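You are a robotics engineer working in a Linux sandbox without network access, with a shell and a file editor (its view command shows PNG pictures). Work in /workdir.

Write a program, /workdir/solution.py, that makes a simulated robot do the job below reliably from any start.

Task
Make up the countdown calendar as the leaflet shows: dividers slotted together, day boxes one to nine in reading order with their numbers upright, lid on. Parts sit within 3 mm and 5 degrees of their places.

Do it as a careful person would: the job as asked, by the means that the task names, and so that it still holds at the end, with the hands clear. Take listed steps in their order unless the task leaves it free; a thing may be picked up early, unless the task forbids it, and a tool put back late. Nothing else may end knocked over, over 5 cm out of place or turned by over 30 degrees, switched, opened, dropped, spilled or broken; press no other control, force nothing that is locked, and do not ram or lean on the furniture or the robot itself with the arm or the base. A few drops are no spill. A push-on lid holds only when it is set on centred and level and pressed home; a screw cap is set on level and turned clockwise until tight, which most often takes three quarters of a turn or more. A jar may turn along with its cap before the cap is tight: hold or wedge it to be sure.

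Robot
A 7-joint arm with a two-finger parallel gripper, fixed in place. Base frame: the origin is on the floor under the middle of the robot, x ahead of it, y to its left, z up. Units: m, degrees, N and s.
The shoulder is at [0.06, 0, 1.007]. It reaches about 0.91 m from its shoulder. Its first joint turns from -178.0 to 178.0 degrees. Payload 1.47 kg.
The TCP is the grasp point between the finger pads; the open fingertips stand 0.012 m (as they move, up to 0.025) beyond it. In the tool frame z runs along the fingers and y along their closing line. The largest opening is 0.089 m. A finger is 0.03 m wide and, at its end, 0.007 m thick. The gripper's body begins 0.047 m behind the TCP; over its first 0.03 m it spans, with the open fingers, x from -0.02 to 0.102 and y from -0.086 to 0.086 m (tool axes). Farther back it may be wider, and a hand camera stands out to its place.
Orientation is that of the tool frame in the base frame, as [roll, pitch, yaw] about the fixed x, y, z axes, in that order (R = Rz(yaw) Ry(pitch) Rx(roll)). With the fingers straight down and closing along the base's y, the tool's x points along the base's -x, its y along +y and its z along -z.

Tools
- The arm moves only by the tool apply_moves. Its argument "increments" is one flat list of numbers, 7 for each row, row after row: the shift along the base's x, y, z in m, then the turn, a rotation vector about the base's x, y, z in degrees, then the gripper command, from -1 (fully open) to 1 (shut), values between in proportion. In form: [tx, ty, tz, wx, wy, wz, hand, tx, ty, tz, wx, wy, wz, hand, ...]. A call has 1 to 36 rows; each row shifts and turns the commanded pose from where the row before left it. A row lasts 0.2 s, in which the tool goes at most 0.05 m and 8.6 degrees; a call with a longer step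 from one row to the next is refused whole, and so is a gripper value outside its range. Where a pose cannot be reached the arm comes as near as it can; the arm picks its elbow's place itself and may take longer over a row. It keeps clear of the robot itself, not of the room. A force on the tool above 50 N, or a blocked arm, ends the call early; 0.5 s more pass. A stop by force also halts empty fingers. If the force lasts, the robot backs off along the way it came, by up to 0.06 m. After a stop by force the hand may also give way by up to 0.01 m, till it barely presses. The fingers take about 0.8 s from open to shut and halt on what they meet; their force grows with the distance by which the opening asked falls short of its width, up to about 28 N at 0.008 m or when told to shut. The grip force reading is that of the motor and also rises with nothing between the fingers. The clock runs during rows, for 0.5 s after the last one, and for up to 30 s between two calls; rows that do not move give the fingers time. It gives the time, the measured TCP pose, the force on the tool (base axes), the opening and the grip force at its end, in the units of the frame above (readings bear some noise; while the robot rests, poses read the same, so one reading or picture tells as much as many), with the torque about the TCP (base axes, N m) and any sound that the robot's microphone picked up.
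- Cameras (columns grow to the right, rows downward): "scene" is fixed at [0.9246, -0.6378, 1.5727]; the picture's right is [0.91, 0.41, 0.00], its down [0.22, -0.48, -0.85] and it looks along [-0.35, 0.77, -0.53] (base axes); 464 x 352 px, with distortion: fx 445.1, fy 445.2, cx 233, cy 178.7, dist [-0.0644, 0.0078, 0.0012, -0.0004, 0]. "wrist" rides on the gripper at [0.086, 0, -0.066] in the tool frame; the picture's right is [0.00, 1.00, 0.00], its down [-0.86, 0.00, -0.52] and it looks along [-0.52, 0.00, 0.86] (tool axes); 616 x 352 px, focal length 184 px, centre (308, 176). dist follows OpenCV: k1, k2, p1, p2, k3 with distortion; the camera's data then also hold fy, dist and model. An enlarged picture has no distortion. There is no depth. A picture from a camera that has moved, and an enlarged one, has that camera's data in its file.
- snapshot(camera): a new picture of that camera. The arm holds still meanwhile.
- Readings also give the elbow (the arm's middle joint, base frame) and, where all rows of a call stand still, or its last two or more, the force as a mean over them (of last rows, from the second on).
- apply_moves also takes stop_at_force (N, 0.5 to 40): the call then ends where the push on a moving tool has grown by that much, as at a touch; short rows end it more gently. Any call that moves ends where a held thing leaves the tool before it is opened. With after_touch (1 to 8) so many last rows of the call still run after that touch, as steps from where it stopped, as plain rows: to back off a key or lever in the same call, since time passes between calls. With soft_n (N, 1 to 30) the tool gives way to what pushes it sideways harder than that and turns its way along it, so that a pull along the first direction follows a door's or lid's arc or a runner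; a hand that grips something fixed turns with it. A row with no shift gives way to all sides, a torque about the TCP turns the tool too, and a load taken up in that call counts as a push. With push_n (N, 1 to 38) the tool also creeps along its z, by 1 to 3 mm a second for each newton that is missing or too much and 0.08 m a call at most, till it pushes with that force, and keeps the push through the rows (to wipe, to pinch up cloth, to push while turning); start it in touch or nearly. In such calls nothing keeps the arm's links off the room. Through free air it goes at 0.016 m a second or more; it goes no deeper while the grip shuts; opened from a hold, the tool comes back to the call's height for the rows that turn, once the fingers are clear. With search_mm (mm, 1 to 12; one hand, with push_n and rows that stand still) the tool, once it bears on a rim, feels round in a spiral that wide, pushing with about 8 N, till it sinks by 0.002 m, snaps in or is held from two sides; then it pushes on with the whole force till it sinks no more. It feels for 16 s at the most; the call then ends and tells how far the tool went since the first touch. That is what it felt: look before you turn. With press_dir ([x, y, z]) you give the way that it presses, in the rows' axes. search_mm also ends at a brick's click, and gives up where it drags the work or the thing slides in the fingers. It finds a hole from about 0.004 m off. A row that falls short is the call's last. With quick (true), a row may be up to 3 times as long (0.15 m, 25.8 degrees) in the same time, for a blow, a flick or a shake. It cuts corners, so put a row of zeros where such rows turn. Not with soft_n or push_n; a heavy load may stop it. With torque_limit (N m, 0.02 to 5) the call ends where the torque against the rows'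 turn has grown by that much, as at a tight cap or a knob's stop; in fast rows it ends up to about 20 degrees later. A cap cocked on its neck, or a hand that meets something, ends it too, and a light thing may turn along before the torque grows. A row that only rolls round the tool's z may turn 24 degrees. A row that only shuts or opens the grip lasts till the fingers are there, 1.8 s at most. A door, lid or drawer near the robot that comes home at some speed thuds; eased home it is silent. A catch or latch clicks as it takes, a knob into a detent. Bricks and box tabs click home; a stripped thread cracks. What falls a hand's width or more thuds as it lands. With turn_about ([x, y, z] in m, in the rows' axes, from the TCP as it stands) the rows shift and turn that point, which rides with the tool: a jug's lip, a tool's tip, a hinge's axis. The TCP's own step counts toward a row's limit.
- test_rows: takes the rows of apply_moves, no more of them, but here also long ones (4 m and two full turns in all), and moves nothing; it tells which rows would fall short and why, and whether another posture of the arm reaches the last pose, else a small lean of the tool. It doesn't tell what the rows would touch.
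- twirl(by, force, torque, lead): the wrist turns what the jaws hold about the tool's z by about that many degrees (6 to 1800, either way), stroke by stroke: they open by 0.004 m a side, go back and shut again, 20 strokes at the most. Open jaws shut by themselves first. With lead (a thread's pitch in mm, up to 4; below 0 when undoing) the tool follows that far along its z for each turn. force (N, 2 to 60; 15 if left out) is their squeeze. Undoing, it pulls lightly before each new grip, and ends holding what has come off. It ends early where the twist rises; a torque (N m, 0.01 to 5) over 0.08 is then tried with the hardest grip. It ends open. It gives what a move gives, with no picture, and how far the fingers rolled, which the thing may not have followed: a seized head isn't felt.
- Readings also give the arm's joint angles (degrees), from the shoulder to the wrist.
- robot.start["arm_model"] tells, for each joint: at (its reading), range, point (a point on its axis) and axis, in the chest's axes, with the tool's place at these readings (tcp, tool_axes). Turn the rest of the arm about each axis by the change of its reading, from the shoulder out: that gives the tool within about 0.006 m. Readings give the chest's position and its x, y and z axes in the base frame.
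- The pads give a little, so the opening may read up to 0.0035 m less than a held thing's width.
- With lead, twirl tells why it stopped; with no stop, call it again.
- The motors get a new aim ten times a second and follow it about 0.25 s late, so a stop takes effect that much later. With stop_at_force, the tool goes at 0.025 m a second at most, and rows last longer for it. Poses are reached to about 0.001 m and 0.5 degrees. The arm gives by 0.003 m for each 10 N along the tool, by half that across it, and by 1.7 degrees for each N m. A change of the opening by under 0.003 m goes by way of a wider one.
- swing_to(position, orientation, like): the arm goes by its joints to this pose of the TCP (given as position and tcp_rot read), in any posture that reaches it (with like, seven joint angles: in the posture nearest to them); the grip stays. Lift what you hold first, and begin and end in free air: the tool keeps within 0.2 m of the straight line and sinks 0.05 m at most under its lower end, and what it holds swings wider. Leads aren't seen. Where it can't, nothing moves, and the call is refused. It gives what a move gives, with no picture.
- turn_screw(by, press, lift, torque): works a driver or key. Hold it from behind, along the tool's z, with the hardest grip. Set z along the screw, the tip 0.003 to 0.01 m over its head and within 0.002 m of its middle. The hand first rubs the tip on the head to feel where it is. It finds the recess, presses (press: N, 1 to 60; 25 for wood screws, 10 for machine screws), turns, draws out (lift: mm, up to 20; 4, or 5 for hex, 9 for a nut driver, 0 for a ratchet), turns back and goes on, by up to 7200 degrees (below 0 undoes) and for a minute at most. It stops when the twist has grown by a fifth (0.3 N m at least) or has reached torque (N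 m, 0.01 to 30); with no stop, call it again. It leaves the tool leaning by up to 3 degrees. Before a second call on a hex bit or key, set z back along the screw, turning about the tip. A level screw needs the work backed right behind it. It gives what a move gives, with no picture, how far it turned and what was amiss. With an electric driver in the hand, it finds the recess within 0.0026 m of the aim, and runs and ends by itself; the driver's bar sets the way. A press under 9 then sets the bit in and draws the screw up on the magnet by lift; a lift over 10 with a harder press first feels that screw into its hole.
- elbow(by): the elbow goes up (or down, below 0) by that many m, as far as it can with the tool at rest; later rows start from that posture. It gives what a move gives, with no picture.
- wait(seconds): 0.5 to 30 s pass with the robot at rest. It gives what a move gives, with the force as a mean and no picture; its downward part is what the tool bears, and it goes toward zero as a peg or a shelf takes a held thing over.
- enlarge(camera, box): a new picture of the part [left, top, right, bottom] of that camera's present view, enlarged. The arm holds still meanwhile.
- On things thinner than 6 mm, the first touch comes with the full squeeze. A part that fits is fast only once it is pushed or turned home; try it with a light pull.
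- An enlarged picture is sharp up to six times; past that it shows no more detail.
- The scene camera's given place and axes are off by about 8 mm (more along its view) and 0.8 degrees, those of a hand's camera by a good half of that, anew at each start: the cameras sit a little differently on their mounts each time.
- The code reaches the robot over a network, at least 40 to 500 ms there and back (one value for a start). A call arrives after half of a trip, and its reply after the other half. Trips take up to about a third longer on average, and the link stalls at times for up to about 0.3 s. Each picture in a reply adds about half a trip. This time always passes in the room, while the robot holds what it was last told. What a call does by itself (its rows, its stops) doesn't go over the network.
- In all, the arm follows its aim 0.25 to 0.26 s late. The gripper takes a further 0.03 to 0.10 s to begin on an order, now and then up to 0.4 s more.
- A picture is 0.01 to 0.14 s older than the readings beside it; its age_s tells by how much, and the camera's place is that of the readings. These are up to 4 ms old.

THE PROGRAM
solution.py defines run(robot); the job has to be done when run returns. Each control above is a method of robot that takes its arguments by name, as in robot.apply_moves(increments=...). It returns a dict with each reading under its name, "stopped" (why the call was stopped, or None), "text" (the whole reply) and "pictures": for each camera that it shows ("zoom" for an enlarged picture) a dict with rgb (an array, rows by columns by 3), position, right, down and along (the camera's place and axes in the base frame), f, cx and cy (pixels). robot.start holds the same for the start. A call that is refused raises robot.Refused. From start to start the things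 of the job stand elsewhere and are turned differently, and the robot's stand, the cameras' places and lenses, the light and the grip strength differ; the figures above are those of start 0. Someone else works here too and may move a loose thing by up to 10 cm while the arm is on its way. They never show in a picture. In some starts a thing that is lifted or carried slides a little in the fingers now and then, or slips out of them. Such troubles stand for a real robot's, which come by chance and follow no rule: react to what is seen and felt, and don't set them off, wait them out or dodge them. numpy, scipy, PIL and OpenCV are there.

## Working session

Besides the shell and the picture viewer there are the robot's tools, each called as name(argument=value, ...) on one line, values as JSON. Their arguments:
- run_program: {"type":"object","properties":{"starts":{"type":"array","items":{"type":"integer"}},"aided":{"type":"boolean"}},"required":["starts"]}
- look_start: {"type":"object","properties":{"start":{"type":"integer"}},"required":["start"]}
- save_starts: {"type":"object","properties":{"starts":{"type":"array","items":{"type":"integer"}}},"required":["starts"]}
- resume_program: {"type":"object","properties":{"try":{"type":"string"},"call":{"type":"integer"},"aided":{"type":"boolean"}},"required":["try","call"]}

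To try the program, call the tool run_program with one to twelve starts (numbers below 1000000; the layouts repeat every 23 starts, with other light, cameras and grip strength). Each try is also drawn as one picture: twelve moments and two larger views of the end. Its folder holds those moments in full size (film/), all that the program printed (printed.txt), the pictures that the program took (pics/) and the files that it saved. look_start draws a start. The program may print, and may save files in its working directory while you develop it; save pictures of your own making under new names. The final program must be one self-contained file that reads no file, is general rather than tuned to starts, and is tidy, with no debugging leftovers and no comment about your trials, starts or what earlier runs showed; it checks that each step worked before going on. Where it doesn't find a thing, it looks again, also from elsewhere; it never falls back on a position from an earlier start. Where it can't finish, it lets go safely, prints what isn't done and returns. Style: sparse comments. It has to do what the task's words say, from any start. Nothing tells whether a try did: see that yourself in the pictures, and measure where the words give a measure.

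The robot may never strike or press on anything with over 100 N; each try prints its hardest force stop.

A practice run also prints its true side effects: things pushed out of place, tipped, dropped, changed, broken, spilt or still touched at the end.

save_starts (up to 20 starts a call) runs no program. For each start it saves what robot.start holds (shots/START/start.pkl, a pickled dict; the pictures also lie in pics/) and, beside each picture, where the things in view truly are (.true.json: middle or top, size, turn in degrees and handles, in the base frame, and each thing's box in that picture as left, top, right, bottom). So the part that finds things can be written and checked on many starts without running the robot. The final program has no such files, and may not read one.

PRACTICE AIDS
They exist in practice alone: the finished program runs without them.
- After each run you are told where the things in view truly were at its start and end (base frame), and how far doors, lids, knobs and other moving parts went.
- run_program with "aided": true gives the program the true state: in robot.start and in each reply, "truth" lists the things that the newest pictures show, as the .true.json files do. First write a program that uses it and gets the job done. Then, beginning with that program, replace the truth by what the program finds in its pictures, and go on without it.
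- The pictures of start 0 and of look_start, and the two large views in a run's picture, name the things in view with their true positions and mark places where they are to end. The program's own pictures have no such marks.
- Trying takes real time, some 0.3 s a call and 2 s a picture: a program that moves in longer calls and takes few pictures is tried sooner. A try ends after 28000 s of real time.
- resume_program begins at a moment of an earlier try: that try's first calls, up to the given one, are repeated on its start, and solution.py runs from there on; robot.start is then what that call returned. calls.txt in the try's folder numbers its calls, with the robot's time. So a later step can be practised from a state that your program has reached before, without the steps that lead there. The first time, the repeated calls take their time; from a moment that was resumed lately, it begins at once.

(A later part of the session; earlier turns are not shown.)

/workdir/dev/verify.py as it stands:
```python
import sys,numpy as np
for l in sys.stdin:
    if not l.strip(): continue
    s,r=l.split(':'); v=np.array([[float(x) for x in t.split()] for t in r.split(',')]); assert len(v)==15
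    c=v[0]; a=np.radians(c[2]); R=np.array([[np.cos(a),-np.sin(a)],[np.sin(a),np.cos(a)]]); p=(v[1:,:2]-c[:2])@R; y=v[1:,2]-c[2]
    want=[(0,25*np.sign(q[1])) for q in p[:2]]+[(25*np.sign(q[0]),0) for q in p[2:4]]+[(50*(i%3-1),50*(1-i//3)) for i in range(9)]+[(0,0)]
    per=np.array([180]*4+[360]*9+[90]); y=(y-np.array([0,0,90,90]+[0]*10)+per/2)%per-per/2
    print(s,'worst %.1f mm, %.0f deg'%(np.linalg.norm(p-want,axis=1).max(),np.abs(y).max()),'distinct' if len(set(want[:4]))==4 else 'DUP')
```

```bash
cd /workdir && python3 dev/verify.py <<'E'
142:528 69 -90,553 69 -90,503 69 -90,527 94 -180,528 44 -180,578 120 -90,577 69 -90,578 18 -91,527 119 -90,528 69 -90,527 19 -90,477 119 -90,476 69 -90,478 20 -90,528 69 90
146:289 456 -45,307 474 -45,272 439 -45,271 474 -135,307 439 -135,290 526 -45,324 491 -45,361 456 -45,254 492 -45,289 457 -45,324 421 -45,219 457 -45,254 420 -45,289 386 -45,290 456 -135
147:399 356 -45,417 374 -45,381 339 -45,381 375 -135,417 338 -135,400 427 -45,435 393 -45,469 356 -45,364 392 -45,399 357 -46,435 321 -45,329 357 -45,364 321 -45,399 286 -45,400 356 135
148:374 334 -53,394 349 -53,355 318 -53,359 353 -143,389 314 -143,383 404 -53,414 365 -53,445 324 -53,343 374 -52,374 334 -53,405 294 -53,305 344 -53,334 303 -53,364 263 -53,375 334 -53
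149:331 396 126,311 381 -54,352 410 -54,346 375 -144,317 417 -144,320 327 126,291 367 126,262 407 126,361 355 125,331 395 126,302 436 126,401 384 126,372 425 126,343 465 126,332 396 -54
150:365 465 141,349 445 -39,380 484 -39,384 449 -129,345 480 -129,373 396 141,334 426 142,294 458 142,405 434 141,364 466 141,325 497 141,435 473 141,396 502 141,357 534 141,365 465 -39
151:428 385 -45,446 403 -45,411 367 -45,411 403 -135,446 368 -135,428 455 -45,464 421 -45,499 385 -45,393 420 -45,428 385 -45,464 350 -45,357 384 -45,393 350 -45,428 314 -45,429 385 -45
152:471 270 -45,489 288 135,453 252 135,454 288 -136,489 252 -135,472 340 -46,507 305 -45,542 270 -45,435 307 -45,470 270 -45,505 235 -46,401 270 -45,434 236 -46,470 199 -45,471 269 -45
153:541 67 -88,567 68 -88,516 66 -88,541 92 -178,542 41 -178,590 119 -88,592 70 -88,594 19 -88,539 118 -88,542 67 -88,543 17 -88,490 115 -88,491 65 -88,493 14 -88,542 66 -88
154:390 431 27,379 453 -153,401 408 -153,367 419 -63,413 442 -63,322 453 27,367 476 27,410 498 27,345 408 27,389 430 27,435 453 27,368 363 27,412 386 27,457 408 27,390 431 117
155:534 209 -45,552 226 135,517 190 135,517 226 -135,552 190 -135,535 279 -45,570 245 -44,605 208 -45,499 244 -45,535 208 -45,570 173 -45,464 208 -45,499 173 -45,534 139 -45,535 208 135
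156:354 567 -39,370 586 -39,339 548 -39,335 583 -129,374 551 -129,346 637 -39,387 606 -39,424 575 -39,315 600 -39,355 567 -40,394 535 -39,284 559 -39,323 528 -39,363 496 -39,355 567 -39
E
python3 - <<'E'
import cv2,glob,numpy as np
ims=[]
for f in sorted(glob.glob('/workdir/runs/058_*/film.png')):
    im=cv2.imread(f)[615:985,640:1280]; cv2.putText(im,f.split('start')[1][:3],(8,28),0,0.9,(255,255,255),2); ims.append(im)
cv2.imwrite('/tmp/m.png',np.vstack([np.hstack(ims[i:i+3]) for i in range(0,12,3)]))
E
cmp solution.py runs/058_start156/solution.py && echo same; grep -n -i "open(\|pickle\|truth\|imwrite\|TODO\|debug\|start [0-9]\|trial run\|earlier run" solution.py; grep -n "print(" solution.py; head -3 solution.py
```

```text
142 worst 2.0 mm, 1 deg distinct
146 worst 1.3 mm, 0 deg distinct
147 worst 1.8 mm, 1 deg distinct
148 worst 1.4 mm, 1 deg distinct
149 worst 1.3 mm, 1 deg distinct
150 worst 1.9 mm, 1 deg distinct
151 worst 1.0 mm, 0 deg distinct
152 worst 2.1 mm, 1 deg distinct
153 worst 1.6 mm, 0 deg distinct
154 worst 1.9 mm, 0 deg distinct
155 worst 1.5 mm, 1 deg distinct
156 worst 1.7 mm, 1 deg distinct
same
1141:def in_the_open(case, points):
1176:        return total / len(views) * in_the_open(case, at(x, z)).mean(1) ** 2
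2425:                print(setback)
2471:        print(f"{type(error).__name__}: {error}")
2473:    print(f"Not done: {', '.join(map(str, job.undone))}." if job.undone else "The calendar is made up.")
"""Countdown calendar: slot the dividers into the case, fill it with the day boxes, put the lid on."""
from collections import namedtuple
from contextlib import suppress
```

View /tmp/m.png

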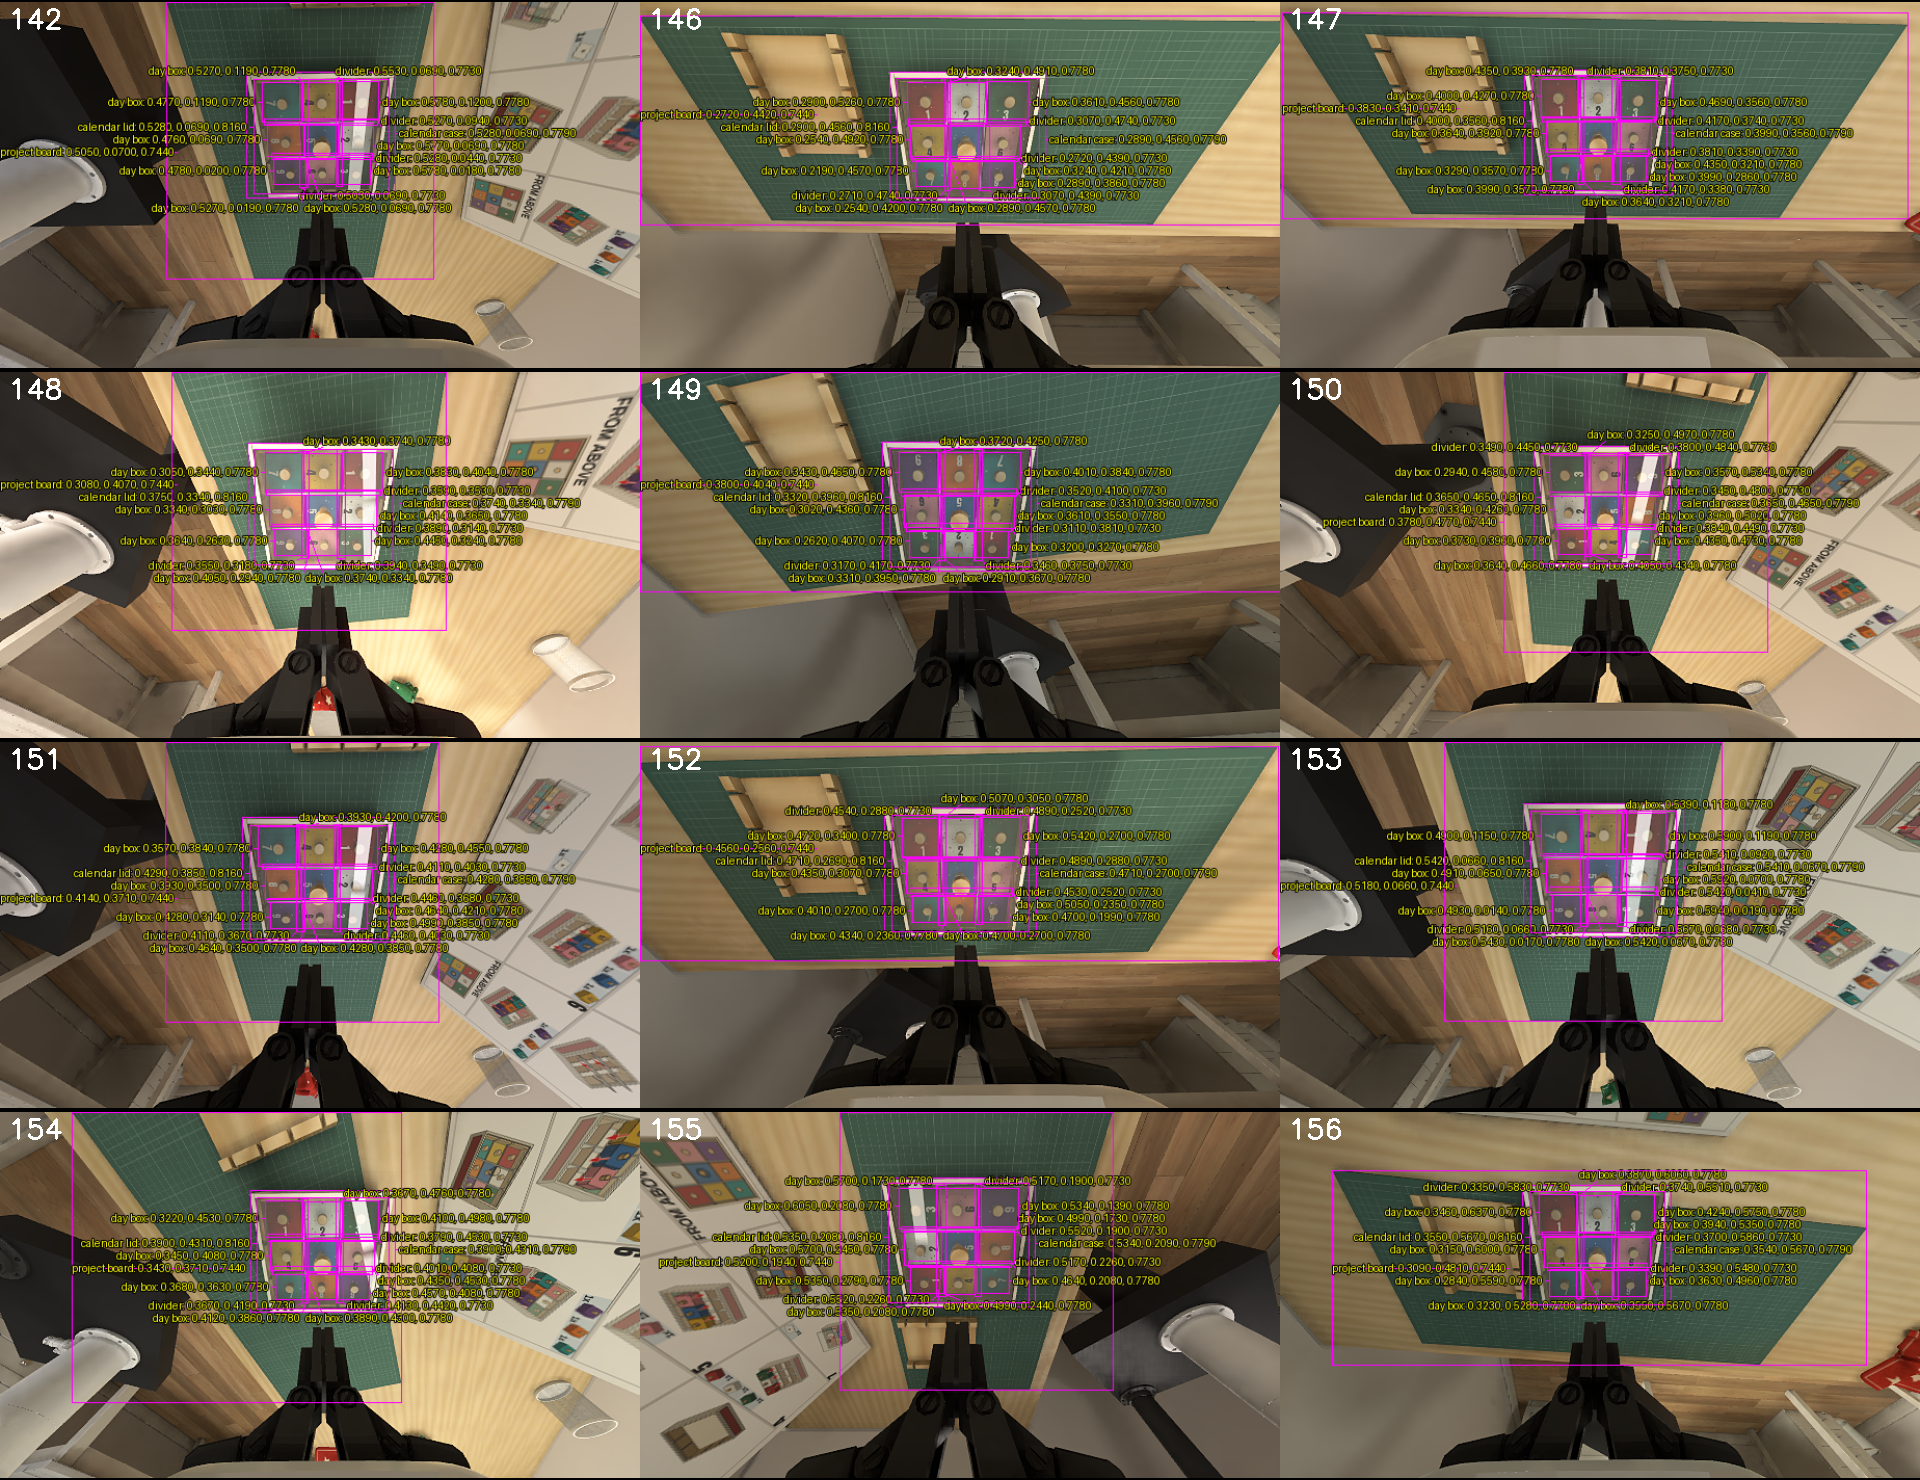

